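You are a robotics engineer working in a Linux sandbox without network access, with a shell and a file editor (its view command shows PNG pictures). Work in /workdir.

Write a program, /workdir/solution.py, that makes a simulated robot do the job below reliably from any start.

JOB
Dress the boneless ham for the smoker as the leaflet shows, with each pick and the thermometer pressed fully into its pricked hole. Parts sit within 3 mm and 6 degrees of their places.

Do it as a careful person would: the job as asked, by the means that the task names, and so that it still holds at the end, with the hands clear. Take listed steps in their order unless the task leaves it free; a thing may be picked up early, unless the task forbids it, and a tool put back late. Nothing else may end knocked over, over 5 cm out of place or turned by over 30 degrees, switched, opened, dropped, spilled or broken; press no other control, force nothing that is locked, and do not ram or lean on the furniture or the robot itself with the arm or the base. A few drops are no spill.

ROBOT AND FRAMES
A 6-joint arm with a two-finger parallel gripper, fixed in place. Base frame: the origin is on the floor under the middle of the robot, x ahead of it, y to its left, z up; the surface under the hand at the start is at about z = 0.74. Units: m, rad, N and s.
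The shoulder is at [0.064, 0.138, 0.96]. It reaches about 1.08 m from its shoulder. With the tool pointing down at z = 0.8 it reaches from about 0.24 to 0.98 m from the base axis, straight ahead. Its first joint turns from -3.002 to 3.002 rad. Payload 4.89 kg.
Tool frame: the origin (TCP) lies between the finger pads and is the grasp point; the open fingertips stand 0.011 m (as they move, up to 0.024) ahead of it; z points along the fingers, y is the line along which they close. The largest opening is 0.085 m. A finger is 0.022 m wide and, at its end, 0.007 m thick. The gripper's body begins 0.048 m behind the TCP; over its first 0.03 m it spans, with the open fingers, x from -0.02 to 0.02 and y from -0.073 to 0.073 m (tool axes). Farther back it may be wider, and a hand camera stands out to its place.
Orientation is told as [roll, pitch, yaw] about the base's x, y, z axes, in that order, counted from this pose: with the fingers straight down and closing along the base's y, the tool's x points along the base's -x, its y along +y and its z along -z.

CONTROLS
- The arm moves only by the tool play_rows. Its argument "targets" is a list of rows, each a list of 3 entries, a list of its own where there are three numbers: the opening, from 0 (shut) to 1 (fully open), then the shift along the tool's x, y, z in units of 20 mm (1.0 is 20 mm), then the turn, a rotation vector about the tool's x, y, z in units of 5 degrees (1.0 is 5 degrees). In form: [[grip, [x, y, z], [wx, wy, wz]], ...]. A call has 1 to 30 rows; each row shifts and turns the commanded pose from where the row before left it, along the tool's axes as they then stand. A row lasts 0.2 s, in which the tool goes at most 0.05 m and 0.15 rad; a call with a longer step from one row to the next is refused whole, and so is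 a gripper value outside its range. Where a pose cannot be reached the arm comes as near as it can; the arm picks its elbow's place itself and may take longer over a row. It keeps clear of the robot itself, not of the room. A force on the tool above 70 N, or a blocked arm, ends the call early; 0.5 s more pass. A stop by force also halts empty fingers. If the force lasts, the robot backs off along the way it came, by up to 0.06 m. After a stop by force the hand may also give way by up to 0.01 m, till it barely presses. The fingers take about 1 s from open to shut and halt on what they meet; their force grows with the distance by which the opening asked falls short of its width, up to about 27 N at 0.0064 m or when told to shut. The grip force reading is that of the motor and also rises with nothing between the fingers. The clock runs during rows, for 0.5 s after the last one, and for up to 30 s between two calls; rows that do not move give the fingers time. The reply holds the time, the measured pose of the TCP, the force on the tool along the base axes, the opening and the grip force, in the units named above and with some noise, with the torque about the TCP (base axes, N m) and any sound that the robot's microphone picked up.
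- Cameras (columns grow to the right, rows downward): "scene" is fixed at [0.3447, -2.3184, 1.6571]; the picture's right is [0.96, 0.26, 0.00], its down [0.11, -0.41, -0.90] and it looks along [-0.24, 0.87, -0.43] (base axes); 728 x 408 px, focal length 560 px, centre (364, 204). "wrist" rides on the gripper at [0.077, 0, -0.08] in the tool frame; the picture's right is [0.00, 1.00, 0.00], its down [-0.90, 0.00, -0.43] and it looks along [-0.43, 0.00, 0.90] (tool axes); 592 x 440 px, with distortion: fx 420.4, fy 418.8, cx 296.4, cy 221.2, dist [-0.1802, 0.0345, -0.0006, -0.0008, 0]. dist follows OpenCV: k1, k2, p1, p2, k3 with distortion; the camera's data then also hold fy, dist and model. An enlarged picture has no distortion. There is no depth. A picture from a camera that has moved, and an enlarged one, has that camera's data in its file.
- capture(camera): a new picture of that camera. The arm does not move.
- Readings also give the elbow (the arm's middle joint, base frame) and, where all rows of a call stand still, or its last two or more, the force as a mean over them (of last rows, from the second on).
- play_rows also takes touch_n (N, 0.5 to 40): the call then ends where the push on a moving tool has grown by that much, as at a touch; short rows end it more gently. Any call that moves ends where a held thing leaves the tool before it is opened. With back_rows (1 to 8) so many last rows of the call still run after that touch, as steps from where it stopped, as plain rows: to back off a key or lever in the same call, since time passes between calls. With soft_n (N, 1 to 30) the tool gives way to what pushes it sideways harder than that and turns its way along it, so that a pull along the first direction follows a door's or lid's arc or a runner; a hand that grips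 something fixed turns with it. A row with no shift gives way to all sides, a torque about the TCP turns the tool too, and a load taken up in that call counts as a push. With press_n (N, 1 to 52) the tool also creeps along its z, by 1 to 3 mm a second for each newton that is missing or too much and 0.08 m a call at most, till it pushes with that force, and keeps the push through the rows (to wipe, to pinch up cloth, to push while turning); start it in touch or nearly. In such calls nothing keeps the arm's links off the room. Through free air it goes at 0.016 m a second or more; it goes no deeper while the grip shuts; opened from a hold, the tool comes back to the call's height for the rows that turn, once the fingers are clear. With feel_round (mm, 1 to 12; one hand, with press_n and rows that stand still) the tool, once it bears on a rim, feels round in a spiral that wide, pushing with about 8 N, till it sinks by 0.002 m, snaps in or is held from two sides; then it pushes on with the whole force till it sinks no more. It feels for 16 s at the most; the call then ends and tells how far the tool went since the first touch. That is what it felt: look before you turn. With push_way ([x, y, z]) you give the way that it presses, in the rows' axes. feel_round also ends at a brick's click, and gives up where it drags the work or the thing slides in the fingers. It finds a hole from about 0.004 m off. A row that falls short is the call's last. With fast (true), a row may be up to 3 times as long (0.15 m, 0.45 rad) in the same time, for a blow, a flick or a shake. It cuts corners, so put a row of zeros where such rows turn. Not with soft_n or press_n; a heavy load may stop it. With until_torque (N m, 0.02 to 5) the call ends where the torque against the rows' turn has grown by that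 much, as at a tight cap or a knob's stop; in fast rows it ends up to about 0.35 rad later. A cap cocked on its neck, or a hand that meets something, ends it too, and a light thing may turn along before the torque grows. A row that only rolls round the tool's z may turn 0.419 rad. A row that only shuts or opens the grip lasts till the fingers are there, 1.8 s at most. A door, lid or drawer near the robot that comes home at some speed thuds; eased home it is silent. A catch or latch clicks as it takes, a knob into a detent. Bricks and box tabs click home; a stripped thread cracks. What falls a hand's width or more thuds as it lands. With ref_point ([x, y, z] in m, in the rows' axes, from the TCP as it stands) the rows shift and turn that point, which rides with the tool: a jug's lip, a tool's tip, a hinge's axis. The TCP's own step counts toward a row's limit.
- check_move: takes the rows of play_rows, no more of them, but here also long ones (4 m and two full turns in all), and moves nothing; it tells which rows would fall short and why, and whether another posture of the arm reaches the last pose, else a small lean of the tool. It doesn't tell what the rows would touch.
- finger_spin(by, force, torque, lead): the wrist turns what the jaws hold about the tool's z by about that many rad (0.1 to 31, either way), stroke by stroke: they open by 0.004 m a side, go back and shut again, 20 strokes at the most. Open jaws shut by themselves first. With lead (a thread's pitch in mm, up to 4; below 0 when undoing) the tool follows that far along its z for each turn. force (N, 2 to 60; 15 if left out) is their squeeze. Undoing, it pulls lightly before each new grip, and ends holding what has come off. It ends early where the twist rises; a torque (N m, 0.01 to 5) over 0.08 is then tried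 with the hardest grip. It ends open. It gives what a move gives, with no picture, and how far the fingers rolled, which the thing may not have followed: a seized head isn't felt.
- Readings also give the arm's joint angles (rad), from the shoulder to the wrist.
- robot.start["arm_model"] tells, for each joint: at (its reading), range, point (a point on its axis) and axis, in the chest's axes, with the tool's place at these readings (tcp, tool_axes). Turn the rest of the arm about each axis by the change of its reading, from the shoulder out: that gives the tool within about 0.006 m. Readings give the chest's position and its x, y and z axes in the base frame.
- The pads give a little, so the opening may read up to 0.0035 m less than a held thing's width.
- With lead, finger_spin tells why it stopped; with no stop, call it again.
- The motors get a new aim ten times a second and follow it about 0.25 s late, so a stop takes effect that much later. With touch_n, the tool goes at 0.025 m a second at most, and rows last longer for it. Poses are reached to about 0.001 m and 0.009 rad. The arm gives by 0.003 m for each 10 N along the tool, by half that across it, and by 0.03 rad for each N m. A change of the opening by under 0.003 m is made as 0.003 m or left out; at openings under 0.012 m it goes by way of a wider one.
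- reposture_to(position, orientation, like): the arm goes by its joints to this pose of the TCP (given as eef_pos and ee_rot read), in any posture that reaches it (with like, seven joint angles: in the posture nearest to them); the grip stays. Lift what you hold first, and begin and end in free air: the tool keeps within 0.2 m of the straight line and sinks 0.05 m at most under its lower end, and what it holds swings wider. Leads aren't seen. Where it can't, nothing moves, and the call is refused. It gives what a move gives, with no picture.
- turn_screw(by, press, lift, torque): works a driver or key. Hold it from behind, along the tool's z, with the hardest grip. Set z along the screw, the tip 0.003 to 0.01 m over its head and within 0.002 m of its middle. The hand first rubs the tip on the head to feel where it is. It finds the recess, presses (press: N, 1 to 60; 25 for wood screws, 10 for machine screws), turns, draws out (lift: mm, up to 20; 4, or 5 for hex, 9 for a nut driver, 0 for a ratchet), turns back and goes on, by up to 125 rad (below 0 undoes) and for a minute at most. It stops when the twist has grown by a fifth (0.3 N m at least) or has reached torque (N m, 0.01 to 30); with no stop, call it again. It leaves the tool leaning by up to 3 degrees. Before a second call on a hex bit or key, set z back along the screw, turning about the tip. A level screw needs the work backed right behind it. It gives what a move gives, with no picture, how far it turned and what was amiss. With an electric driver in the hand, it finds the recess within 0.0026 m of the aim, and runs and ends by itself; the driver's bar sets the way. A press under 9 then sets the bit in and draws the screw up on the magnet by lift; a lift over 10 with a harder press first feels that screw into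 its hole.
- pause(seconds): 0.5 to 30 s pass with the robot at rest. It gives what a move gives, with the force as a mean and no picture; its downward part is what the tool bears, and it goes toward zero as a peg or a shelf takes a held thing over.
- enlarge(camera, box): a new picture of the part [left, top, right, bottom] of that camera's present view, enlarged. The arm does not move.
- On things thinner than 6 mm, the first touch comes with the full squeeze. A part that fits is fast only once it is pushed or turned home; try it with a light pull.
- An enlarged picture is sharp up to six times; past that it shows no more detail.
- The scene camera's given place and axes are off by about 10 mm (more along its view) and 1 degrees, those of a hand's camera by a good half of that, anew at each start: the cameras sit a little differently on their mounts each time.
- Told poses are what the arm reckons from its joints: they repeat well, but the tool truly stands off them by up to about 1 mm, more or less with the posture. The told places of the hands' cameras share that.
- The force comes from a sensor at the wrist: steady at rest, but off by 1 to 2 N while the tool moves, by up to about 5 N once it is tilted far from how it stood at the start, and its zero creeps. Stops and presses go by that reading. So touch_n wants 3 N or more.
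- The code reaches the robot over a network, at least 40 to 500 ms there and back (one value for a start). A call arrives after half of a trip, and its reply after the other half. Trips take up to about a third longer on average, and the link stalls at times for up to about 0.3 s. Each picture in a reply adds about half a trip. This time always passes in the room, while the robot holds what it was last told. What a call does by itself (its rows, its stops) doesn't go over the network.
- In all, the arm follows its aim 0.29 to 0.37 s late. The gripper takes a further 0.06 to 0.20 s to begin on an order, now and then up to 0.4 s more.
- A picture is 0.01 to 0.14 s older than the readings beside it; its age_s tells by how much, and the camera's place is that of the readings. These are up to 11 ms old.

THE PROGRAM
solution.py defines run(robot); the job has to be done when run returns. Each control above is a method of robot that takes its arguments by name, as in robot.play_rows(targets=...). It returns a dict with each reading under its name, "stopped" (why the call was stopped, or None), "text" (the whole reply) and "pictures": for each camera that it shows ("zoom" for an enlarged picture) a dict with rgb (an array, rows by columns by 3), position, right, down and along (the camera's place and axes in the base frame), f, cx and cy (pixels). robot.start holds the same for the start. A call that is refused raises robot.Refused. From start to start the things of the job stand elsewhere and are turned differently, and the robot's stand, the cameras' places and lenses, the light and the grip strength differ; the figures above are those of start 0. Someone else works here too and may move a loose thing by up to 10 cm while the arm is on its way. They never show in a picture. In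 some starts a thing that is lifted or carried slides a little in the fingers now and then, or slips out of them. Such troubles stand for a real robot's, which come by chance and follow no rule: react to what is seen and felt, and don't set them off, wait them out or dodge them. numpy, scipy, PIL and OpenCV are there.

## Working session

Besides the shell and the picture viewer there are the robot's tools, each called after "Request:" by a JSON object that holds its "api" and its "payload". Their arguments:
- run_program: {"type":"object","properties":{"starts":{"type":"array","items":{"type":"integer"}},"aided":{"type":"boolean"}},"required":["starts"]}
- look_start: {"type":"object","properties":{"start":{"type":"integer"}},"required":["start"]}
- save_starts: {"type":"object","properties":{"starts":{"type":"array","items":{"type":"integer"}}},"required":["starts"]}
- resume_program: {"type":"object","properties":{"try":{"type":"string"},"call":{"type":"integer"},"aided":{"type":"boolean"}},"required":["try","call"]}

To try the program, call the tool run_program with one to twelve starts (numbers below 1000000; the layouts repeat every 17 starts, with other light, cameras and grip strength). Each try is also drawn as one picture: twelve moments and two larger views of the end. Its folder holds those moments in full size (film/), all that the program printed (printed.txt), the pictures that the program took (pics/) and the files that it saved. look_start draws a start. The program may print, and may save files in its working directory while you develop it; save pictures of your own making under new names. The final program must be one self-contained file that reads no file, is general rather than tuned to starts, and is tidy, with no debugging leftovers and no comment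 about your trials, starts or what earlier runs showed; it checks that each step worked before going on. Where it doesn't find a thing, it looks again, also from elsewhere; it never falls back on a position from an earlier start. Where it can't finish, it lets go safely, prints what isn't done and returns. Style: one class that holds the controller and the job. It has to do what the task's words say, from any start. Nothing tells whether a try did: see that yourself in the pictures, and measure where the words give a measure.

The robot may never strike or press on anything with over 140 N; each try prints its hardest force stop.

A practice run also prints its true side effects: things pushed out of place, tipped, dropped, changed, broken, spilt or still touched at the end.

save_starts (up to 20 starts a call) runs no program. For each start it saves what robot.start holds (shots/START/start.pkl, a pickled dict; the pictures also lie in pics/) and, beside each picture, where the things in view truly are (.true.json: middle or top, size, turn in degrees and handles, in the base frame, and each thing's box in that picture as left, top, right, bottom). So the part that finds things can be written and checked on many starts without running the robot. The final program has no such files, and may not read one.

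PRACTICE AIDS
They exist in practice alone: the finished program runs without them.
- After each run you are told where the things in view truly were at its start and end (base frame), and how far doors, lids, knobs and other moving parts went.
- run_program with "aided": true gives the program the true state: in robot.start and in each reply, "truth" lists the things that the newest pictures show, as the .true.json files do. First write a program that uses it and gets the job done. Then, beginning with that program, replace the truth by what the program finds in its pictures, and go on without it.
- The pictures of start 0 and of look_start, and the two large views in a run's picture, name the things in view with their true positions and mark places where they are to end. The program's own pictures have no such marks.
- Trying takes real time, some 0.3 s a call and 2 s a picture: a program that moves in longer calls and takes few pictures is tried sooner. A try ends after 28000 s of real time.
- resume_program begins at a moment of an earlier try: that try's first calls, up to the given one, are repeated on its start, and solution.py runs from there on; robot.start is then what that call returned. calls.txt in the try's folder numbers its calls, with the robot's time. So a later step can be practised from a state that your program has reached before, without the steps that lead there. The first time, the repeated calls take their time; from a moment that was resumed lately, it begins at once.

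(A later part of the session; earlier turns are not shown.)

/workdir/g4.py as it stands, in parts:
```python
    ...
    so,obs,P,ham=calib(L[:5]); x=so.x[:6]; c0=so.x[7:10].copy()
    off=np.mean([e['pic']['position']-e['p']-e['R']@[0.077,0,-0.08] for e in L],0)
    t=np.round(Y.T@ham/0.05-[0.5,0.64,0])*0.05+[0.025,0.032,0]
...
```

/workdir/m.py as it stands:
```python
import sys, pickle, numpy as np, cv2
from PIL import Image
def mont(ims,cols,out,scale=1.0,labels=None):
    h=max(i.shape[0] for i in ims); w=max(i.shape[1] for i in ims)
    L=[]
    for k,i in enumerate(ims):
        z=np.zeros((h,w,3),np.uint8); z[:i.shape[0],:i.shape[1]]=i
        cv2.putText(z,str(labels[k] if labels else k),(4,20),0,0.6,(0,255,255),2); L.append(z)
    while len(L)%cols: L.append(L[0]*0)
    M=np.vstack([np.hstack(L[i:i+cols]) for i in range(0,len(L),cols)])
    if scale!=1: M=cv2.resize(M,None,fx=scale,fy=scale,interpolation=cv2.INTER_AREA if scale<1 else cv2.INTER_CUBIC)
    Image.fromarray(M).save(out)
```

```bash
cd /workdir
mkdir -p src; cat > src/00_head.py <<'E'
"""Dress the ham as the leaflet shows: four pineapple rings round the diagonal holes, a cherry
pick through each, four kumquat picks in the outer holes, then the thermometer in the middle.

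Everything is found with the hand camera, which is first calibrated on the ham's pricked holes.
Lengths are in metres, angles in radians.
"""
import itertools
from types import SimpleNamespace as Record

import cv2
import numpy as np
from scipy.optimize import least_squares
from scipy.spatial import ConvexHull
from scipy.spatial.transform import Rotation

MM = 0.001
DEG = np.pi / 180
EX, EY, UP = np.eye(3)

# The hand: its axes when pointing down, its largest opening and its camera's nominal mount.
TOOL_DOWN = np.diag([-1.0, 1.0, -1.0])
WIDEST = 85 * MM
LENS = np.array([77, 0, -80]) * MM
LENS_TILT = 25.5 * DEG
TABLE_HEIGHT = 0.74

# The ham's holes about the middle of its top, and the leaflet's steps with the holes they use.
HAM_HOLES = np.array([[0, 0, 0], [41.5, 41.5, 0], [-41.5, 41.5, 0], [41.5, -41.5, 0],
                      [-41.5, -41.5, 0], [0, 76, 0], [83, 0, 0], [-83, 0, 0], [0, -76, 0]]) * MM
HAM_TOP = 102 * MM
STEPS = [("ring", (1, 2, 3, 4)), ("cherry", (1, 2, 3, 4)), ("kumquat", (5, 6, 7, 8)),
         ("thermometer", (0,))]

# The carving board with its two racks and its block (x, y and z spans, z from the table).
BOARD_BOXES = np.array([[[-380, 380], [-150, 150], [-30, 12]], [[179, 211], [-109, 109], [-30, 52]],
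                        [[244, 276], [-109, 109], [-30, 52]], [[317, 353], [-18, 18], [-30, 66]]]) * MM
RACK_HOLES = np.array([[x, y, 52] for x in (195, 260) for y in (-90, -30, 30, 90)]
                      + [[335, 0, 66]]) * MM

# Parts as solids round an axis that runs from the head (fruit, dial) to the point:
# (form, from, to, radius, bore).
SHAPES = {kind: [(form, *(MM * np.array(size))) for form, *size in pieces] for kind, pieces in {
    "ring": [("rod", -6, 6, 35, 14)],
    "cherry": [("ball", -11, 11, 11, 0), ("rod", -25, -11, 6.25, 0), ("spike", 11, 47, 2, 0)],
    "kumquat": [("ball", -15.5, 15.5, 11, 0), ("rod", -29.5, -15.5, 6.25, 0), ("spike", 14.5, 50.5, 2, 0)],
    "thermometer": [("rod", -6, 6, 21, 0), ("rod", 6, 50, 5, 0), ("spike", 50, 100, 2, 0)],
}.items()}


def unit(v):
    return v / np.maximum(np.linalg.norm(v, axis=-1, keepdims=True), 1e-12)


def turn(vector):
    return Rotation.from_rotvec(vector).as_matrix()


def angle_between(a, b):
    return float(np.arccos(np.clip(a @ b, -1, 1)))


def heading(yaw, dip=0.0):
    """Unit vectors with this bearing that point this far below the level."""
    yaw, dip = np.broadcast_arrays(yaw, dip)
    return np.stack([np.cos(yaw) * np.cos(dip), np.sin(yaw) * np.cos(dip), -np.sin(dip)], -1)


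def across(axis):
    """Two unit vectors square to the axis and to each other; the first is level if it can be."""
    first = unit(np.cross(axis, UP if abs(axis[2]) < 0.99 else EX))
    return first, np.cross(axis, first)


def hand_axes(yaw, pitch=0.0):
    return turn(UP * yaw) @ turn(EY * pitch) @ TOOL_DOWN


def box_corners(spans):
    return np.array(list(itertools.product(*spans)), float)


def hull_planes(points):
    return np.unique(ConvexHull(points).equations.round(7), axis=0).astype(np.float32)


def gap_to(planes, points):
    """How far points are outside a convex solid, at least (below zero: inside)."""
    return (points @ planes[:, :3].T + planes[:, 3]).max(-1)


def ray_entry(planes, origin, rays):
    """Where rays enter a convex solid, in multiples of their length; infinite where they miss."""
    rate = rays @ planes[:, :3].T
    rate[np.abs(rate) < 1e-9] = 1e-9
    meet = -(planes[:, :3] @ origin + planes[:, 3]).astype(np.float32) / rate
    near = np.where(rate < 0, meet, -np.inf).max(-1)
    far = np.where(rate > 0, meet, np.inf).min(-1)
    return np.where((near < far) & (near > 0), near, np.inf)


def finger_reach(opening):
    """How far the fingertips stand ahead of the TCP; they swing on links of 57.5 mm."""
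    return np.sqrt((57.5 * MM) ** 2 - (opening / 2 - 5.7 * MM) ** 2) - 33 * MM


def hand_blocks(opening):
    """The hand as eight-cornered blocks in tool axes: pads first, then fingers, links and body."""
    half, tip = opening / 2 / MM, finger_reach(opening) / MM
    knuckle = (61 + 0.1 * half, -66 - 0.55 * half)

    def prism(depth, quad):
        return np.array([[x, y, z] for x in (-depth, depth) for y, z in quad])

    one_side = [prism(11, [(half, tip - 38), (half, tip), (half + 6.8, tip - 38), (half + 6.8, tip)]),
                prism(10, [(half + 6, tip - 38), (half + 6, tip - 6), (half + 12.7, tip - 38),
                           (half + 12, tip - 6)]),
                prism(13.5, [(half + 1, tip - 50), (half + 1, tip - 37), (half + 31, tip - 55),
                             (half + 27, tip - 43)]),
                prism(17, [(7, -80), (half + 1, tip - 48), knuckle, (half + 31, tip - 53)])]
    blocks = [block * [1, side, 1] for block in one_side for side in (1, -1)]
    blocks += [prism(20, [(-43, -105), (-22, -49), (43, -105), (22, -49)]),
               box_corners([(-36, 36), (-36, 36), (-190, -103)]),
               box_corners([(-54, -31), (-14, 14), (-121, -83)]),
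               np.array([[x, y, z] for y in (-14, 14)
                         for x, z in [(37, -118), (86, -80), (37, -126), (100, -108)]]),
               np.array([[x, y, z] for y in (-14, 14)
                         for x, z in [(63, -92), (86, -80), (74, -116), (100, -104)]])]
    return [block * MM for block in blocks]


def block_skin(corners, spacing):
    """Points spread over the faces of an eight-cornered block."""
    cube = corners.reshape(2, 2, 2, 3)
    counts = [int(np.linalg.norm(np.diff(cube, axis=k), axis=-1).max() / spacing) + 2 for k in range(3)]
    grid = box_corners([np.linspace(0, 1, n) for n in counts])
    grid = grid[((grid == 0) | (grid == 1)).any(1)]
    share = np.stack([1 - grid, grid], -1)
    return np.einsum("ni,nj,nk,ijkd->nd", share[:, 0], share[:, 1], share[:, 2], cube)


def part_gap(part, points):
    """About how far points are outside a part (below zero: inside)."""
    offset = points - part.at
    along = offset @ part.axis
    out = np.sqrt(np.maximum((offset ** 2).sum(-1) - along ** 2, 0))
    gaps = []
    for form, low, high, radius, bore in SHAPES[part.kind]:
        middle, half = (low + high) / 2, (high - low) / 2
        if form == "ball":
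            gaps.append((np.hypot((along - middle) / half, out / radius) - 1) * radius)
        else:
            side = np.maximum(out - radius, bore - out) if bore else out - radius
            gaps.append(np.maximum(side, np.abs(along - middle) - half))
    return np.min(gaps, 0)


def part_skin(part, spacing=3 * MM):
    """Points spread over a part's surface."""
    first, second = across(part.axis)
    points = []
    for form, low, high, radius, bore in SHAPES[part.kind]:
        for share in np.linspace(-1, 1, int((high - low) / spacing) + 2):
            r = radius * np.sqrt(1 - share ** 2) if form == "ball" else radius
            radii = np.arange(r, bore, -2 * spacing) if abs(share) == 1 and r else [r]
            for r in radii:
                angle = np.linspace(0, 2 * np.pi, int(2 * np.pi * r / spacing) + 1, endpoint=False)[:, None]
                points.append(part.axis * ((low + high) + share * (high - low)) / 2
                              + r * (np.cos(angle) * first + np.sin(angle) * second))
    return part.at + np.vstack(points)


def part_outline(part, eye):
    """Points on the edges that a part shows to this eye, their normals and their pieces' numbers."""
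    axis = part.axis
    first, second = across(axis)
    found = []
    for number, (form, low, high, radius, bore) in enumerate(SHAPES[part.kind]):
        if form == "ball":
            stretch = radius * np.eye(3) + ((high - low) / 2 - radius) * np.outer(axis, axis)
            seen_from = np.linalg.solve(stretch, eye - part.at)
            far = np.linalg.norm(seen_from)
            one, two = across(seen_from / far)
            angle = np.linspace(0, 2 * np.pi, 48, endpoint=False)[:, None]
            limb = seen_from / far ** 2 + np.sqrt(1 - far ** -2) * (np.cos(angle) * one + np.sin(angle) * two)
            found.append((part.at + limb @ stretch, (np.cos(angle) * two - np.sin(angle) * one) @ stretch, number))
            continue
        toward = eye - part.at - axis * ((eye - part.at) @ axis)
        lean = radius / max(np.linalg.norm(toward), 1e-9)
        if lean < 1:
            end = high - 7 * MM if form == "spike" else high - MM
            along = np.arange(low + MM, end, 1.6 * MM)[:, None] * axis
            for side in (1, -1):
                out = lean * unit(toward) + side * np.sqrt(1 - lean ** 2) * np.cross(axis, unit(toward))
                found.append((part.at + along + radius * out, np.tile(axis, (len(along), 1)), number))
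        if form == "rod":
            for along, r in itertools.product((low, high), (radius, bore) if bore else (radius,)):
                angle = np.linspace(0, 2 * np.pi, int(12 + r / (0.6 * MM)), endpoint=False)[:, None]
                found.append((part.at + along * axis + r * (np.cos(angle) * first + np.sin(angle) * second),
                              np.cos(angle) * second - np.sin(angle) * first, number))
    points = np.vstack([f[0] for f in found])
    rays = unit(eye - points)
    normals = unit(np.cross(np.vstack([f[1] for f in found]), rays))
    pieces = np.concatenate([np.full(len(f[0]), f[2]) for f in found])
    steps = np.r_[0.7, 1.5, 2.5, 4:30:2, 30:112:4][:, None, None] * MM
    shown = part_gap(part, points + steps * rays).min(0) > -0.15 * MM
    return points[shown], normals[shown], pieces[shown]


def climb(score, start, spread, rng, count=600, rounds=6):
    """Random search from a start, narrowing round the best tries; gives the best and its score."""
    middle, spread = np.array(start, float), np.array(spread, float)
    for _ in range(rounds):
        tries = middle + spread * rng.standard_normal((count, len(middle)))
        tries[0] = middle
        scores = score(tries)
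        order = np.argsort(-scores)[:count // 25]
        middle, spread = tries[order[0]], np.maximum(tries[order].std(0), 0.35 * spread)
    return middle, float(scores[order[0]])


class Trouble(Exception):
    """A step did not go as planned."""


class HamDresser:
    """The controller and the job."""
E
cat > src/20_see.py <<'E'

    # ---------------------------------------------------------------- pictures

    def make_view(self, picture):
        view = Record(rgb=picture["rgb"].astype(np.float32), told_at=np.array(picture["position"]),
                      told_axes=Rotation.from_matrix(
                          np.array([picture[k] for k in ("right", "down", "along")]).T).as_matrix(),
                      focal=np.array([picture["f"], picture.get("fy", picture["f"])]),
                      centre=np.array([picture["cx"], picture["cy"]]) - 0.5,
                      dist=np.array(picture.get("dist", np.zeros(5))),
                      read_at=self.at, read_axes=self.axes, opening=self.opening, depth=None)
        self.place_view(view)
        return view

    def place_view(self, view):
        """Works out where the camera and the tool truly were for a picture."""
        told_at = view.told_at - self.told_shift
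        view.at = told_at + view.told_axes @ self.mount[:3]
        view.axes = view.told_axes @ turn(self.mount[3:])
        view.tool_axes = view.told_axes @ self.lens_axes.T
        view.tool_at = told_at - view.tool_axes @ LENS

    @staticmethod
    def project(view, points):
        local = (points - view.at) @ view.axes
        depth = np.maximum(local[..., 2], 1e-3)
        x, y = np.clip(local[..., 0] / depth, -1.5, 1.5), np.clip(local[..., 1] / depth, -1.5, 1.5)
        k1, k2, p1, p2, _ = view.dist
        r2 = x * x + y * y
        gain = 1 + r2 * (k1 + k2 * r2)
        bent = np.stack([x * gain + 2 * p1 * x * y + p2 * (r2 + 2 * x * x),
                         y * gain + 2 * p2 * x * y + p1 * (r2 + 2 * y * y)], -1)
        return bent * view.focal + view.centre, depth

    @staticmethod
    def rays(view, pixels):
        """Rays through pixels, scaled to a depth of one."""
        lens = np.array([[view.focal[0], 0, view.centre[0]], [0, view.focal[1], view.centre[1]], [0, 0, 1]])
        flat = cv2.undistortPointsIter(np.array(pixels, float).reshape(-1, 1, 2), lens, view.dist,
                                       None, None, (3, 15, 1e-6)).reshape(-1, 2)
        return np.c_[flat, np.ones(len(flat))] @ view.axes.T

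    def on_level(self, view, pixels, height):
        rays = self.rays(view, pixels)
        return view.at + rays * ((height - view.at[2]) / np.minimum(rays[:, 2], -0.05))[:, None]

    @staticmethod
    def pick_up_pixels(image, pixels, outside=0.0):
        flat = pixels.reshape(-1, 2).astype(np.float32)
        padded = np.vstack([flat, np.zeros((-len(flat) % 512 or 512, 2), np.float32)]).reshape(-1, 512, 2)
        values = cv2.remap(image, padded, None, cv2.INTER_LINEAR, borderValue=(outside,) * 4)
        return values.reshape(-1, *image.shape[2:])[:len(flat)].reshape(pixels.shape[:-1] + image.shape[2:])

    def sample(self, view, image, points):
        return self.pick_up_pixels(image, self.project(view, points)[0])

    def visible(self, view, points):
        """Which points are in the picture and hidden by neither the hand nor the fixed things."""
        pixels, depth = self.project(view, points)
        return depth < self.pick_up_pixels(view.depth, pixels) + 4 * MM

    def prepare(self, view):
        """Adds the expected depth and the colour maps, taken against the colour of the wood."""
        rows, columns = view.rgb.shape[:2]
        grid = np.stack(np.meshgrid(np.arange(columns // 3) * 3 + 1, np.arange(rows // 3) * 3 + 1), -1)
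        rays = self.rays(view, grid).astype(np.float32)
        local, eye = rays @ view.tool_axes.astype(np.float32), (view.at - view.tool_at) @ view.tool_axes
        hand = np.min([ray_entry(p, eye, local) for p in self.hand_model(view.opening).planes[:9]], 0)
        hits = np.array([ray_entry(planes, view.at, rays) for planes in self.solids.values()])

        def spread(values, reach):
            small = cv2.erode(values.reshape(grid.shape[:2]).astype(np.float32), np.ones((reach, reach)))
            return cv2.resize(small, (columns, rows), interpolation=cv2.INTER_NEAREST)

        view.depth = np.minimum(spread(np.minimum(hits.min(0), 3), 1), spread(np.minimum(hand, 3), 3))
        view.clear = spread(np.isinf(hand), 7)
        behind = np.array(list(self.solids))[hits.argmin(0)]
        view.off_leaflet = spread(behind != "leaflet", 5)
        view.off_ham = spread(behind != "ham", 3)
        smooth = cv2.GaussianBlur(view.rgb, (0, 0), 0.8)
        logs = np.log(smooth + 5)
        tint = logs[..., 1:] - logs[..., :1]
        if self.wood is None:
            self.wood = np.median(tint[(spread(behind == "board", 5) * view.clear) > 0], 0)
        green, blue = np.moveaxis(tint - self.wood, -1, 0)
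        lit = np.clip(smooth[..., 0] / 40 - 0.2, 0, 1) * view.clear

        def ramp(values, low, high):
            return np.clip((values - low) / (high - low), 0, 1)

        view.pale = green
        view.maps = {"cherry": ramp(green, -0.55, -0.95) * lit,
                     "kumquat": ramp(blue, -0.35, -0.65) * ramp(green, -0.6, -0.45) * ramp(green, 0.06, -0.02)
                     * ramp(blue - 2 * green, -0.05, -0.25) * lit,
                     "ring": ramp(green, 0.03, 0.11) * ramp(blue - 2 * green, -0.15, -0.35) * lit,
                     "thermometer": ramp(blue, 0.15, 0.55) * ramp(green, -0.02, 0.08) * lit}
        share = np.exp(self.wood).astype(np.float32)
        view.edges = np.dstack([smooth.mean(2), 3.5 * (smooth[..., 1] - share[0] * smooth[..., 0]),
                                1.5 * (smooth[..., 2] - share[1] * smooth[..., 0])])
        return view

    # ---------------------------------------------------------------- finding the fixed things

    def find_marks(self, view):
        """Pixels of dark holes with a white rim."""
        red, blue = (cv2.GaussianBlur(view.rgb[..., k], (0, 0), 0.6) for k in (0, 2))
        pit = cv2.GaussianBlur(red, (0, 0), 4) - cv2.GaussianBlur(red, (0, 0), 1.5)
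        spots = np.argwhere((pit == cv2.dilate(pit, np.ones((9, 9)))) & (pit > 8))[:, ::-1]
        angle = np.linspace(0, 2 * np.pi, 12, endpoint=False)
        circle = np.c_[np.cos(angle), np.sin(angle)]
        sizes = np.array([2.4, 3, 3.8, 4.8, 6, 7.5, 9.5])
        rims = spots[:, None, None] + sizes[:, None, None] * circle
        rim = np.sort(self.pick_up_pixels(blue, rims), -1)[..., 1]
        beyond = np.median(self.pick_up_pixels(blue, 2 * rims - spots[:, None, None], 255), -1)
        contrast = rim - np.maximum(beyond, blue[spots[:, 1], spots[:, 0]][:, None])
        marks = []
        for spot, by_size in zip(spots.astype(float), contrast):
            if by_size.max() < 16:
                continue
            size = sizes[by_size.argmax()]
            patch = box_corners([np.linspace(-size, size, 15)] * 2)
            patch = patch[np.linalg.norm(patch, axis=1) <= size]
            for _ in range(4):
                values = self.pick_up_pixels(red, spot + patch)
                weight = np.maximum(0.35 * values.min() + 0.65 * np.percentile(values, 80) - values, 0) + 1e-6
                spot = spot + weight @ patch / weight.sum()
            marks.append(spot)
        return np.reshape(marks, (-1, 2))

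    def find_ham(self, view):
        """Matches the pattern of holes in a picture; sets the ham's rough place if it is there."""
        marks = self.find_marks(view)[:40]
        if len(marks) < 7:
            return False
        spots = self.on_level(view, marks, TABLE_HEIGHT + HAM_TOP)
        flat, pattern = spots[:, 0] + 1j * spots[:, 1], HAM_HOLES[:, 0] + 1j * HAM_HOLES[:, 1]
        best = (2.6, None, None)
        for middle, other in itertools.permutations(flat, 2):
            spin = (other - middle) / pattern[1]
            if 0.88 < abs(spin) < 1.12:
                misses = np.abs(middle + spin * pattern[:, None] - flat).min(1)
                cost = np.minimum(misses / (15 * MM), 1).sum()
                best = min(best, (cost, middle, spin), key=lambda entry: entry[0])
        _, middle, spin = best
        if middle is None:
            return False
        yaw = np.angle(spin if (spin * 1j / middle).real > 0 else -spin)
        self.ham = Record(at=np.array([middle.real, middle.imag, TABLE_HEIGHT + HAM_TOP]), yaw=yaw)
        self.holes = self.ham.at + HAM_HOLES @ turn(UP * yaw).T
        return True

    def match_holes(self, view):
        """Pairs the marks in a picture with the ham's holes: (hole numbers, pixels)."""
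        marks = self.find_marks(view)
        if len(marks) < 3:
            return np.zeros(0, int), marks[:0]
        apart = self.on_level(view, marks, self.ham.at[2])[None] - self.holes[:, None]
        shifts = [s for s in apart.reshape(-1, 3) if np.linalg.norm(s) < 40 * MM] or [np.zeros(3)]
        misses = min((np.linalg.norm(apart - s, axis=-1) for s in shifts),
                     key=lambda m: np.minimum(m.min(1), 12 * MM).sum())
        numbers = np.flatnonzero(misses.min(1) < 12 * MM)
        return numbers, marks[misses.argmin(1)[numbers]]

    def calibrate(self, views):
        """Finds the camera's true mount and the ham's holes from several pictures of them."""
        self.lens_axes = Rotation.from_matrix([v.read_axes.T @ v.told_axes for v in views]).mean().as_matrix()
        self.told_shift = np.mean([v.told_at - v.read_at - v.read_axes @ LENS for v in views], 0)
        matches = [self.match_holes(view) for view in views]
        if sum(len(numbers) >= 5 for numbers, _ in matches) < 4:
            return False

        def misses(x):
            self.mount = x[:6]
            self.ham = Record(at=x[6:9], yaw=x[9])
            self.holes = self.ham.at + (HAM_HOLES + x[10:].reshape(-1, 3)) @ turn(UP * x[9]).T
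            result = [x[:6] * 15, x[10:] * 500]
            for view, (numbers, pixels) in zip(views, matches):
                self.place_view(view)
                result.append((self.project(view, self.holes[numbers])[0] - pixels).ravel())
            return np.concatenate(result)

        start = np.r_[self.mount, self.ham.at, self.ham.yaw, np.zeros(HAM_HOLES.size)]
        fit = least_squares(misses, start, loss="soft_l1", f_scale=0.4, x_scale=MM)
        self.table = fit.x[8] - HAM_TOP
        return np.median(np.abs(misses(fit.x)[6 + HAM_HOLES.size:])) < 0.4

    def placed(self, pose, points):
        """Points given in the axes of a thing on the table, for one or many poses (x, y, yaw)."""
        x, y, yaw = np.moveaxis(np.asarray(pose)[..., None, :], -1, 0)
        cos, sin = np.cos(yaw), np.sin(yaw)
        return np.stack([x + cos * points[:, 0] - sin * points[:, 1], y + sin * points[:, 0] + cos * points[:, 1],
                         self.table + points[:, 2] + 0 * x], -1)

    def find_board(self, views):
        """Finds the board by the dark holes in its racks."""
        pits = []
        for view in views:
            red = np.log(view.rgb[..., 0] + 10)
            pit = cv2.morphologyEx(cv2.GaussianBlur(red, (0, 0), 0.7), cv2.MORPH_BLACKHAT, np.ones((9, 9)))
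            pits.append([cv2.GaussianBlur(np.minimum(pit, 0.8), (0, 0), blur) for blur in (2.5, 1)])

        def score(poses, sharp):
            points = self.placed(poses, RACK_HOLES)
            return np.sqrt(sum(self.sample(v, pit[sharp], points) for v, pit in zip(views, pits))).mean(-1)

        rough = max((climb(lambda poses: score(poses, 0), [*self.ham.at[:2], self.ham.yaw + flip],
                           [12 * MM, 12 * MM, 1.5 * DEG], self.rng, 3000) for flip in (0, np.pi)),
                    key=lambda result: result[1])[0]
        self.board, quality = climb(lambda poses: score(poses, 1), rough, [MM, MM, 0.2 * DEG], self.rng)
        return quality

    def find_leaflet(self, views):
        """Finds the standing leaflet by the white margins at its foot and sides."""
        whites = []
        for view in views:
            logs = np.log(cv2.GaussianBlur(view.rgb, (0, 0), 1.2) + 5)
            white = np.clip((logs[..., 2] - logs[..., 0] + 0.65) / 0.3, 0, 1) * np.clip(logs[..., 2] - 3.6, 0, 1)
            whites.append(white.astype(np.float32))

        def border(inset):
            foot = [[x, inset] for x in np.linspace(-0.19, 0.19, 14)]
            sides = [[side * (LEAFLET[0] / 2 - inset), y] for side in (1, -1) for y in np.linspace(0.02, 0.12, 6)]
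            x, up = np.array(foot + sides).T
            return np.c_[x, up * np.cos(LEAFLET[2]), up * np.sin(LEAFLET[2])]

        def score(poses, inset):
            inner, outer = self.placed(poses, border(inset)), self.placed(poses, border(-inset))
            return sum(np.maximum(self.sample(v, white, inner) - self.pick_up_pixels(
                white, self.project(v, outer)[0], 1.0), 0) for v, white in zip(views, whites)).mean(-1)

        start = [*(self.ham.at + 0.19 * heading(self.ham.yaw + np.pi / 2))[:2], self.ham.yaw]
        rough, _ = climb(lambda poses: score(poses, 8 * MM), start, [0.05, 0.05, 7 * DEG], self.rng, 5000)
        self.leaflet, quality = climb(lambda poses: score(poses, 2 * MM), rough, [4 * MM, 4 * MM, DEG], self.rng)
        return quality

    def model_fixed_things(self):
        angle = np.linspace(0, 2 * np.pi, 20, endpoint=False)
        oval = np.c_[np.cos(angle), np.sin(angle)]
        oval = np.sign(oval) * np.abs(oval) ** 0.77
        ham = np.vstack([np.c_[oval * size, np.full(len(oval), z)] for size, z in
                         [((122, 98), 10), ((133, 108), 57), ((127, 103), 88), ((114, 92), 102)]]) * MM
        width, length, lean = LEAFLET
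        leaflet = np.array([[side * width / 2, y, z] for side in (1, -1) for y, z in
                            [(0, 0), (length * np.cos(lean), length * np.sin(lean)), (length * np.cos(lean), 0)]])
        corners = {"table": self.placed(self.board, box_corners([(-2, 2), (-2, 2), (-0.3, 0)])),
                   "ham": self.placed([*self.ham.at[:2], self.ham.yaw], ham),
                   "leaflet": self.placed(self.leaflet, leaflet)}
        for name, spans in zip(("board", "inner rack", "outer rack", "block"), BOARD_BOXES):
            corners[name] = self.placed(self.board, box_corners(spans))
        self.solids = {name: hull_planes(points) for name, points in corners.items()}

    # ---------------------------------------------------------------- finding the parts

    def patch_score(self, views, kind, centres):
        """How much the pictures show the colour of a part's head round each centre, and not beyond."""
        inner, outer, hole = {"ring": (24, 43, 6), "cherry": (7.5, 16, None), "kumquat": (7, 19, None),
                              "thermometer": (4, 30, None)}[kind]
        angle = np.linspace(0, 2 * np.pi, 12, endpoint=False)[:, None]
        total, weight = np.zeros(len(centres)), np.zeros(len(centres))
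        for view in views:
            one, two = (EX, EY) if hole else across(unit(centres.mean(0) - view.at))
            circle = (np.cos(angle) * one + np.sin(angle) * two) * MM
            shown = self.visible(view, centres[:, None] + inner * circle + 4 * MM * UP)
            inside = self.sample(view, view.maps[kind], centres[:, None] + inner * circle)
            beyond = self.sample(view, view.maps[kind], centres[:, None] + outer * circle).mean(1)
            if hole:
                beyond = beyond + 0.5 * self.sample(view, view.maps[kind], centres[:, None] + hole * circle).mean(1)
            total += (inside * shown).sum(1) / 12 - 0.7 * beyond * shown.mean(1)
            weight += shown.mean(1)
        return total / (weight + 0.35)

    def find_heads(self, views, kind):
        """Likely centres of rings, fruit or dials, best first."""
        size = {"ring": 35, "thermometer": 8}.get(kind, 10) * MM
        heights = self.table + np.arange(6, 170 if kind == "thermometer" else 145, 2) * MM
        found = []
        for view in views:
            radius = size * view.focal[0] / (view.at[2] - self.table)
            blobs = cv2.GaussianBlur(view.maps[kind] * view.off_leaflet, (0, 0), radius * (0.75 if kind == "ring" else 0.5))
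            peaks = np.argwhere((blobs == cv2.dilate(blobs, np.ones((int(radius) | 1,) * 2))) & (blobs > 0.2))
            for ray in self.rays(view, peaks[:, ::-1]) if len(peaks) else []:
                centres = view.at + ray * ((heights - view.at[2]) / min(ray[2], -0.05))[:, None]
                centres = centres[self.may_lie_at(centres)]
                if len(centres) and not any(np.linalg.norm(centres - at, axis=1).min() < size / 2 and score > 0.6
                                            for at, score in found):
                    scores = self.patch_score(views, kind, centres)
                    if scores.max() > 0.15:
                        found.append(climb(lambda tries: self.patch_score(views, kind, tries) * self.may_lie_at(tries),
                                           centres[scores.argmax()], [size / 4] * 3, self.rng, 100, 4))
        heads = []
        for at, score in sorted(found, key=lambda entry: -entry[1]):
            if score > 0.3 and all(np.linalg.norm(at - other) > 1.6 * size for other, _ in heads):
                heads.append((at, score))
        return heads

    def may_lie_at(self, centres):
        """Whether centres are on the work top near the board, in free space and close over something."""
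        local = (centres - [*self.board[:2], self.table]) @ turn(UP * self.board[2])
        gap = np.min([gap_to(planes, centres) for planes in self.solids.values()], 0)
        return ((np.abs(local[:, 0]) < 0.7) & (np.abs(local[:, 1]) < 0.3) & (gap > 2 * MM) & (gap < 0.07)
                & (gap_to(self.solids["leaflet"], centres) > 8 * MM))

    def shaft_score(self, views, kind, centres, axes):
        """How well pale stripes in the pictures fit the knob and stick, or the dial, stem and probe."""
        stations = np.array([(along, radius) for form, low, high, radius, _ in SHAPES[kind] if form != "ball"
                             for along in np.arange(low + 3 * MM, high - 2 * MM, 4 * MM)])
        spine = centres[:, None] + stations[:, :1] * axes[:, None]
        total, weight = np.zeros(spine.shape[:2]), np.zeros(spine.shape[:2])
        for view in views:
            side = unit(np.cross(axes, centres - view.at))[:, None]
            shown = self.visible(view, spine)
            steps = [self.sample(view, view.pale, spine + way * side * stations[:, 1:] * 0.4)
                     - self.sample(view, view.pale, spine + way * side * (stations[:, 1:] + 2.5 * MM))
                     for way in (1, -1)]
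            total += shown * np.clip((np.minimum(*steps) + 0.25 * sum(steps)) / 0.15, -0.5, 1)
            weight += shown
        return (total / (weight + 0.5)).mean(1)

    def fit_edges(self, views, part, reach=2.5 * MM, hold=None):
        """Moves a part's model onto its edges in the pictures; notes the share that each piece shows."""
        start = Record(at=part.at, axis=part.axis)
        stiff = np.array([1 / (10 * MM)] * 3 + [1 / (15 * DEG)] * 2) if hold is None else None
        for span in np.r_[reach, reach, reach * 0.6, reach * 0.6, [1.0 * MM] * 3]:
            first, second = across(part.axis)
            rows, misses, weights, pieces = [], [], [], []
            for view in views:
                points, normals, piece = part_outline(part, view.at)
                shown = self.visible(view, points + span * normals) & self.visible(view, points - span * normals)
                if shown.sum() < 8:
                    continue
                points, normals, piece = points[shown], normals[shown], piece[shown]
                pixel = self.project(view, part.at)[1] / view.focal[0]
                width = max(span, 2 * pixel)
                offsets = np.arange(-int(width / pixel * 2) - 1, int(width / pixel * 2) + 2) * pixel / 2
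                colours = self.sample(view, view.edges, points[:, None] + offsets[:, None] * normals[:, None])
                slope = np.linalg.norm(colours[:, 2:] - colours[:, :-2], axis=-1) / (colours[..., 0].mean(1, keepdims=True) + 25)
                offsets = offsets[1:-1]
                peak = (slope[:, 1:-1] >= slope[:, :-2]) & (slope[:, 1:-1] >= slope[:, 2:])
                best = (peak * np.sqrt(slope[:, 1:-1]) * np.exp(-0.7 * (offsets[1:-1] / width) ** 2)).argmax(1) + 1
                before, top, after = (slope[np.arange(len(best)), best + k] for k in (-1, 0, 1))
                miss = offsets[best] + np.clip((after - before) / (4 * top - 2 * after - 2 * before + 1e-9), -1, 1) * pixel / 2
                lever = np.cross(points - part.at, normals)
                rows.append(np.c_[normals, lever @ first, lever @ second] / (pixel + 0.2 * MM))
                misses.append(miss / (pixel + 0.2 * MM))
                weights.append(np.clip(top / 0.06 - 0.3, 0, 1) * peak.any(1))
                pieces.append(piece)
            if not rows:
                part.shown, part.match = 0, np.zeros(len(SHAPES[part.kind]))
                return part
            rows, misses, weights, pieces = (np.concatenate(x) for x in (rows, misses, weights, pieces))
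            back = np.cross(part.axis, start.axis)
            prior = np.diag(stiff ** 2) if hold is None else hold(first, second)
            pull = prior @ np.r_[start.at - part.at, back @ first, back @ second]
            step = np.zeros(5)
            for scale in (span / MM * 1.2, span / MM * 0.7, span / MM * 0.5):
                trust = weights / (1 + ((misses - rows @ step) / scale) ** 2) ** 2
                step = np.linalg.solve(rows.T * trust @ rows + prior, rows.T * trust @ misses + pull)
            part.at, part.axis = part.at + step[:3], turn(step[3] * first + step[4] * second) @ part.axis
        good = weights * (np.abs(misses - rows @ step) < 0.8)
        part.shown = len(good)
        part.match = np.array([good[pieces == n].sum() / ((pieces == n).sum() + 3) for n in range(len(SHAPES[part.kind]))])
        part.quality = good.mean()
        return part

    def fit_part(self, views, kind, centre):
        """The pose of the part whose head is near this centre."""
        views = [view for view in views if self.visible(view, centre[None] + [[0, 0, 0.008], [0.02, 0, 0.008], [-0.02, 0, 0.008], [0, 0.02, 0.008], [0, -0.02, 0.008]]).any()]
        guesses = []
        if kind == "ring":
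            guesses = [(centre - 4 * MM * UP, -UP)]
            guesses += [(centre - 4 * MM * UP, heading(self.board[2] + k * np.pi / 2, 72 * DEG)) for k in range(4)]
        else:
            yaw, dip = box_corners([np.arange(0, 360, 3) * DEG, np.arange(-27, 40, 6) * DEG]).T
            scores = self.shaft_score(views, kind, np.tile(centre, (len(yaw), 1)), heading(yaw, dip))
            slack = (5 if kind == "thermometer" else 1) * MM
            for _ in range(3 if kind == "thermometer" else 2):
                best = scores.argmax()
                pose, _ = climb(lambda x: self.shaft_score(views, kind, x[:, :3], heading(x[:, 3], x[:, 4])),
                                [*centre, yaw[best], dip[best]], [slack] * 3 + [4 * DEG, 5 * DEG], self.rng,
                                500 if kind == "thermometer" else 150, 6 if kind == "thermometer" else 3)
                guesses.append((pose[:3] if kind == "thermometer" else centre, heading(*pose[3:])))
                scores[np.cos(yaw - yaw[best]) > 0.94] = -1
            for hole in np.vstack([self.holes, self.placed(self.board, RACK_HOLES)]):
                if np.linalg.norm((centre - hole)[:2]) < 6 * MM + 2 * slack and centre[2] > hole[2]:
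                    guesses.append((np.r_[hole[:2], centre[2]], -UP))
        fits = [self.fit_edges(views, Record(kind=kind, at=at, axis=axis, quality=0.0)) for at, axis in guesses]
        return max(fits, key=lambda part: part.quality)
E
cat > t1.py <<'E'
import sys,time,pickle
src=open('src/00_head.py').read()+open('src/20_see.py').read()+'''
    def hand_model(self, opening):
        return Record(planes=[hull_planes(b) for b in hand_blocks(opening)])
LEAFLET=(0.42,0.32,55*DEG)
'''
exec(src)
np.set_printoptions(precision=2,suppress=True,linewidth=200)
def setup(path,nc=5):
    L=pickle.load(open(path,'rb'))
    h=HamDresser(); h.mount=np.zeros(6); h.told_shift=np.zeros(3); h.lens_axes=np.eye(3); h.wood=None; h.rng=np.random.default_rng(0)
    V=[]
    for e in L:
        h.at,h.axes,h.opening=e['p'],e['R'],e.get('w') or 0.085; V.append(h.make_view(e['pic']))
    ok=h.find_ham(V[0]) or h.find_ham(V[1]); ok2=h.calibrate(V[:nc])
    for v in V: h.place_view(v)
    return h,L,V,(ok,ok2)
if __name__=='__main__':
  for s in [1,2,4,5,8,9,10,11,13,14]:
    t=time.time()
    h,L,V,ok=setup(f'runs/007_start{s}/log.pkl')
    Y=turn(UP*-45*DEG); ham=np.array([t['centre'] for t in L[0]['truth'] if t['name']=='boneless ham'][0])
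    tr=np.round(Y.T@ham*[1,1,0]/0.05-[0.5,0.64,0])*0.05+[0.025,0.032,0.842]
    qb=h.find_board(V[5:13]); ql=h.find_leaflet(V[5:13])
    lf=[t for e in L for t in e['truth'] if 'leaflet' in t['name']][0]
    print(s,ok,h.mount*1000,(h.ham.at-Y@tr)*1000,round(h.ham.yaw/DEG,2),'board',round(qb,2),(Y.T@(np.r_[h.board[:2],0]-h.ham.at))[:2]*1000,round(h.board[2]/DEG,2),'leaf',round(ql,2),(turn(UP*h.leaflet[2]).T@(np.r_[h.leaflet[:2],0]-lf['centre']))[:2]*1000,round(h.leaflet[2]/DEG-lf['yaw'],1),round(time.time()-t,1))
E
python3 t1.py
```

```text
1 (True, np.True_) [  1.52   1.35 -11.14   1.07   9.16  -8.11] [-0.25 -0.02 -0.27] -44.65 board 1.75 [ -0.09 -11.71] -44.67 leaf 2.24 [  2.32 -98.25] 0.3 2.3
2 (True, np.True_) [-4.49  1.42 15.39 -2.52 -5.08  8.94] [ 0.27 -0.37 -0.03] -44.84 board 1.83 [ -0.14 -10.03] -44.92 leaf 1.95 [  1.76 -95.51] 0.4 2.2
4 (True, np.True_) [ 4.03 -4.7  10.93  6.14  7.09  3.47] [0.43 0.4  0.99] -44.9 board 1.62 [  0.26 -10.15] -44.93 leaf 2.11 [  2.56 -95.31] 0.1 1.5
5 (True, np.True_) [10.9   1.45  7.35 12.11 -0.18  7.27] [ 0.48 -0.15  0.66] -45.37 board 1.77 [-0.21 -9.23] -45.37 leaf 2.74 [  3.1  -94.95] -0.1 2.0
8 (True, np.True_) [ 2.64 -0.11 -2.29 -1.36  5.08  8.68] [ 0.18  0.55 -0.02] -45.62 board 1.67 [-0.17 -8.56] -45.44 leaf 1.8 [  2.89 -94.77] 0.2 1.5
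9 (True, np.True_) [ 1.73 -3.29  6.53  4.83  1.32  0.53] [ 0.21 -0.09  0.46] -45.02 board 2.01 [-0.31 -9.82] -45.02 leaf 2.11 [  2.29 -94.78] 0.5 2.0
10 (True, np.True_) [-1.96 -3.6   2.4   1.43  6.49  8.94] [ 0.82 -0.38  0.32] -44.86 board 1.9 [  0.29 -10.66] -44.88 leaf 1.74 [  2.55 -94.57] -0.1 1.6
11 (True, np.True_) [ -0.19   5.62  -7.65  12.02  -3.79 -17.84] [ 0.29 -0.05  0.23] -44.72 board 1.76 [ -0.08 -10.63] -44.89 leaf 2.0 [  0.81 -95.66] -0.6 2.2
13 (True, np.True_) [ -4.09  -3.88  -6.94   1.02 -11.94   6.08] [-0.67  0.81  0.51] -44.93 board 1.82 [ -0.01 -10.09] -44.93 leaf 2.31 [ -0.88 -93.71] -0.1 1.7
14 (True, np.True_) [  0.66  -2.58  -9.18  -2.89 -13.54  -5.45] [-0.72 -1.21 -0.77] -45.32 board 1.89 [-0.04 -9.09] -45.35 leaf 1.97 [  2.38 -96.83] -0.3 2.2
```

```bash
cd /workdir; cat > t2.py <<'E'
from t1 import *
from m import mont
def draw(h,view,parts,scale=1):
    im=cv2.resize(view.rgb.astype(np.uint8),None,fx=scale,fy=scale,interpolation=cv2.INTER_CUBIC)
    for p in parts:
        P,_,_=part_outline(p,view.at); P=P[h.visible(view,P)] if len(P) else P
        for u in (h.project(view,P)[0]+0.5)*scale:
            if 0<=u[0]<im.shape[1] and 0<=u[1]<im.shape[0]: im[int(u[1]),int(u[0])]=(0,255,255)
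    return im
def full(s):
    h,L,V,ok=setup(f'runs/007_start{s}/log.pkl',13)
    qb=h.find_board(V[5:13]); ql=h.find_leaflet(V[5:13]); h.model_fixed_things()
    for v in [V[9]]+V: h.prepare(v)
    T={tuple(t['centre']):t for e in L for t in e['truth'] if any(k in t['name'] for k in SHAPES) and t['centre'][2]>0.7}
    return h,L,V,list(T.values())
MID={'ring':0,'cherry':11,'kumquat':10.5,'thermometer':47}
if __name__=='__main__':
  for s in [int(a) for a in sys.argv[1:]] or [1,2,4,5,8,9,10,11,13,14]:
    t=time.time(); h,L,V,T=full(s); t1=time.time()
    out=f'{s} yaw {h.ham.yaw/DEG:.2f} {h.board[2]/DEG:.2f} | '
    parts=[]
    for kind in SHAPES:
        heads=h.find_heads(V[5:13],kind); out+=f'\n   {kind[:4]}({sum(kind in t["name"] for t in T)}): '
        for at,sc in heads[:5]:
            p=h.fit_part(V[5:13],kind,at); parts.append(p)
            c=p.at+p.axis*MID[kind]*MM
            tt=min([t for t in T if kind in t['name']],key=lambda t:np.linalg.norm(t['centre']-c))
            out+=f'[{sc:.2f} q{p.quality:.2f} e{np.linalg.norm(c-tt["centre"])*1000:.1f} t{np.arccos(-p.axis[2])/DEG-tt["tilt"]:.0f}] '
    print(out,round(t1-t,1),round(time.time()-t1,1))
    pickle.dump(parts,open(f'tmp/parts{s}.pkl','wb'))
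E
python3 t2.py
```

```text
1 yaw -44.94 -44.90 | 
   ring(4): [0.85 q0.77 e2.5 t1] [0.81 q0.77 e2.7 t-1] [0.79 q0.41 e6.7 t22] [0.77 q0.66 e3.6 t22] 
   cher(4): [0.93 q0.71 e1.1 t3] [0.88 q0.72 e1.2 t1] [0.87 q0.64 e2.0 t5] [0.65 q0.78 e0.7 t1] 
   kumq(4): [0.94 q0.76 e1.0 t4] [0.94 q0.66 e1.4 t3] [0.93 q0.81 e1.5 t1] [0.87 q0.77 e0.9 t3] [0.34 q0.30 e677.6 t-11] 
   ther(1): [0.88 q0.42 e4.9 t-9] [0.77 q0.26 e436.4 t41] [0.74 q0.31 e711.4 t-22] [0.72 q0.32 e708.4 t-22] [0.67 q0.27 e702.8 t24]  5.7 8.4
2 yaw -44.96 -44.91 | 
   ring(4): [0.84 q0.65 e0.7 t1] [0.84 q0.53 e4.9 t8] [0.81 q0.36 e18.6 t22] [0.78 q0.45 e3.5 t5] 
   cher(4): [0.93 q0.63 e1.6 t3] [0.93 q0.65 e1.3 t4] [0.89 q0.68 e1.5 t3] [0.85 q0.60 e1.5 t-0] 
   kumq(4): [0.93 q0.66 e1.3 t4] [0.93 q0.81 e0.5 t3] [0.92 q0.81 e1.3 t1] [0.90 q0.88 e1.0 t4] [0.34 q0.34 e559.1 t-42] 
   ther(1): [0.90 q0.46 e4.1 t-6] [0.82 q0.38 e3.6 t-26] [0.76 q0.36 e246.1 t-22] [0.75 q0.37 e276.9 t-37] [0.74 q0.38 e26.4 t12]  5.1 7.9
4 yaw -45.01 -45.02 | 
   ring(4): [0.89 q0.75 e1.4 t0] [0.85 q0.81 e1.0 t3] [0.85 q0.80 e1.1 t1] [0.79 q0.32 e28.0 t12] 
   cher(4): [0.93 q0.56 e3.5 t6] [0.87 q0.64 e1.4 t2] [0.84 q0.62 e2.9 t4] [0.65 q0.78 e1.6 t1] 
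   kumq(4): [0.94 q0.80 e2.0 t3] [0.92 q0.78 e3.2 t4] [0.83 q0.77 e0.8 t4] [0.78 q0.76 e1.1 t2] [0.69 q0.50 e6.4 t6] 
   ther(1): [0.91 q0.37 e9.7 t10] [0.74 q0.29 e376.0 t-15] [0.70 q0.34 e16.7 t-8] [0.67 q0.48 e1.6 t1] [0.66 q0.40 e645.3 t30]  4.7 8.9
5 yaw -45.05 -45.12 | 
   ring(4): [0.92 q0.74 e1.2 t4] [0.84 q0.38 e49.8 t6] [0.77 q0.38 e50.4 t2] [0.62 q0.44 e16.7 t-1] 
   cher(4): [0.94 q0.71 e1.9 t4] [0.92 q0.62 e1.8 t5] [0.88 q0.74 e1.8 t4] [0.75 q0.84 e0.7 t2] 
   kumq(4): [0.92 q0.62 e1.9 t-6] [0.87 q0.45 e4.1 t-5] [0.83 q0.45 e5.7 t22] [0.67 q0.37 e3.9 t-0] [0.42 q0.36 e411.4 t-12] 
   ther(1): [0.89 q0.48 e3.1 t1] [0.84 q0.40 e56.0 t-47] [0.84 q0.34 e16.4 t-2] [0.83 q0.53 e2.5 t1] [0.71 q0.53 e555.2 t48]  3.6 24.9
8 yaw -44.99 -44.94 | 
   ring(4): [0.85 q0.73 e2.0 t2] [0.85 q0.83 e3.8 t4] [0.81 q0.39 e35.5 t15] [0.78 q0.72 e0.5 t1] 
   cher(4): [0.88 q0.69 e0.8 t0] [0.87 q0.72 e0.9 t1] [0.86 q0.62 e1.3 t-2] [0.83 q0.78 e1.1 t3] 
   kumq(4): [0.93 q0.67 e3.9 t9] [0.92 q0.77 e1.4 t5] [0.89 q0.63 e2.8 t4] [0.87 q0.85 e1.3 t4] [0.40 q0.30 e438.5 t-1] 
   ther(1): [0.91 q0.49 e2.6 t-2] [0.82 q0.52 e1.5 t0] [0.82 q0.43 e8.6 t-3] [0.75 q0.27 e316.9 t-29] [0.73 q0.36 e680.0 t-22]  3.2 56.0
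9 yaw -45.00 -45.01 | 
   ring(4): [0.85 q0.48 e6.1 t16] [0.75 q0.34 e16.8 t19] [0.74 q0.90 e5.8 t-2] [0.69 q0.55 e11.9 t16] 
   cher(4): [0.92 q0.73 e1.5 t3] [0.88 q0.64 e3.4 t0] [0.86 q0.68 e1.0 t-1] [0.84 q0.67 e1.8 t4] 
   kumq(4): [0.93 q0.50 e2.4 t-4] [0.80 q0.52 e5.7 t-13] [0.71 q0.48 e3.1 t-0] [0.67 q0.87 e0.5 t4] [0.42 q0.33 e428.5 t-1] 
   ther(1): [0.92 q0.40 e5.0 t-8] [0.78 q0.38 e695.2 t-22] [0.76 q0.38 e695.2 t-22] [0.69 q0.49 e518.8 t26] [0.67 q0.48 e361.9 t19]  3.4 67.5
10 yaw -45.03 -45.03 | 
   ring(4): [0.94 q0.78 e0.7 t0] [0.92 q0.73 e8.0 t14] [0.90 q0.90 e3.5 t1] [0.89 q0.42 e17.6 t23] 
   cher(4): [0.93 q0.72 e3.5 t1] [0.92 q0.77 e2.6 t2] [0.91 q0.62 e1.7 t-2] [0.91 q0.70 e3.1 t0] 
   kumq(4): [0.93 q0.46 e22.6 t-20] [0.92 q0.82 e4.2 t1] [0.88 q0.78 e1.4 t1] [0.86 q0.83 e1.3 t9] [0.56 q0.22 e199.5 t-1] 
   ther(1): [0.86 q0.45 e2.5 t-5] [0.84 q0.40 e366.5 t-59] [0.83 q0.32 e430.9 t-18] [0.83 q0.36 e12.8 t-11] [0.83 q0.44 e4.2 t4]  3.8 8.1
11 yaw -45.03 -45.05 | 
   ring(4): [0.82 q0.67 e0.4 t2] [0.79 q0.55 e13.5 t9] [0.76 q0.52 e13.9 t6] [0.70 q0.43 e4.8 t15] 
   cher(4): [0.94 q0.72 e1.4 t3] [0.93 q0.70 e1.4 t1] [0.81 q0.72 e1.4 t1] [0.79 q0.72 e1.2 t1] 
   kumq(4): [0.93 q0.48 e5.7 t-17] [0.87 q0.82 e0.9 t2] [0.77 q0.79 e0.5 t4] [0.61 q0.38 e4.7 t2] [0.42 q0.36 e417.3 t11] 
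   ther(1): [0.84 q0.43 e5.1 t-5] [0.70 q0.45 e6.4 t1] [0.68 q0.41 e12.5 t-3] [0.66 q0.33 e512.7 t-19] [0.66 q0.34 e220.2 t21]  3.5 7.1
13 yaw -44.93 -44.92 | 
   ring(4): [0.90 q0.49 e3.1 t14] [0.90 q0.78 e2.0 t2] [0.89 q0.80 e1.7 t0] [0.80 q0.64 e1.8 t-1] 
   cher(4): [0.93 q0.75 e1.0 t-0] [0.91 q0.78 e1.2 t2] [0.89 q0.73 e3.6 t5] [0.78 q0.82 e0.9 t3] 
   kumq(4): [0.92 q0.55 e3.3 t-17] [0.92 q0.81 e1.9 t2] [0.89 q0.82 e1.7 t4] [0.88 q0.42 e2.4 t-12] [0.54 q0.23 e483.8 t-45] 
   ther(1): [0.93 q0.38 e60.9 t-11] [0.81 q0.32 e356.7 t34] [0.80 q0.43 e372.7 t4] [0.79 q0.37 e349.5 t9] [0.78 q0.36 e564.3 t-18]  3.8 8.5
14 yaw -45.01 -45.09 | 
   ring(4): [0.85 q0.85 e5.6 t1] [0.85 q0.31 e21.3 t17] [0.84 q0.61 e8.5 t10] [0.81 q0.45 e4.8 t25] 
   cher(4): [0.93 q0.70 e2.6 t3] [0.86 q0.53 e22.1 t-38] [0.86 q0.77 e1.0 t2] [0.85 q0.75 e2.4 t2] 
   kumq(4): [0.93 q0.75 e3.3 t1] [0.93 q0.77 e2.7 t1] [0.93 q0.70 e2.2 t6] [0.88 q0.60 e3.4 t-0] [0.43 q0.32 e552.2 t-26] 
   ther(1): [0.91 q0.40 e37.6 t3] [0.82 q0.35 e392.4 t-21] [0.76 q0.40 e4.0 t-3] [0.72 q0.42 e667.9 t-2] [0.72 q0.54 e659.1 t20]  3.9 6.3
```

```bash
cd /workdir; export OMP_NUM_THREADS=1 OPENBLAS_NUM_THREADS=1; cat > t3.py <<'E'
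from t2 import *
h,L,V,ok=setup('runs/005_start6/log.pkl',5)
V=V[:15]
for v in V: h.place_view(v)
h.board=np.r_[(h.ham.at-0.01*heading(h.ham.yaw+np.pi/2))[:2],h.ham.yaw]; h.leaflet=np.r_[(h.ham.at+0.2*heading(h.ham.yaw+np.pi/2))[:2],h.ham.yaw]
h.model_fixed_things()
for v in [V[5]]+V: h.prepare(v)
print(h.table)
def px(v,u,z): return h.on_level(v,[u],z)[0]
ims=[]
for kind,iv,u,z,tip,zt,views in [('cherry',6,(366,204),0.763,(87,436),0.772,[5,6]),('kumquat',8,(273,187),0.751,(400,440),0.757,[7,8,9,10]),('kumquat',10,(386,261),0.751,(0,204),0.752,[7,8,9,10])]:
    at=px(V[iv],u,z); p=Record(kind=kind,at=at,axis=unit(px(V[iv],tip,zt)-at))
    h.fit_edges([V[i] for i in views],p,1.5*MM); print(p.at,np.arccos(-p.axis[2])/DEG,p.match)
    ims.append(draw(h,V[iv],[p]))
p=Record(kind='thermometer',at=np.array([0.548,0.146,0.852]),axis=-UP); h.fit_edges([V[11],V[12],V[13],V[14]],p,2*MM); print(p.at*1000,p.axis,p.match)
ims.append(draw(h,V[14],[p]))
mont(ims,2,'tmp/a.png')
def side(v,part,u):
    r=unit(h.rays(v,[u])[0]); n=unit(np.cross(part.axis,r)); m=np.cross(n,r); s=((v.at-part.at)@m)/(part.axis@m)
    return round(s*1000,1), round(((v.at-part.at)@n)*1000,1)
E
python3 t3.py
```

```text
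0.7404993142825099
[0.65 0.27 0.76] 100.78129451965756 [0.81 0.63 0.51]
[0.71 0.11 0.75] 103.44594528247879 [0.86 0.69 0.58]
[0.69 0.07 0.75] 94.68462208871975 [0.63 0.72 0.51]
[547.55 146.24 852.55] [-0.   -0.02 -1.  ] [0.85 0.87 0.8 ]
```

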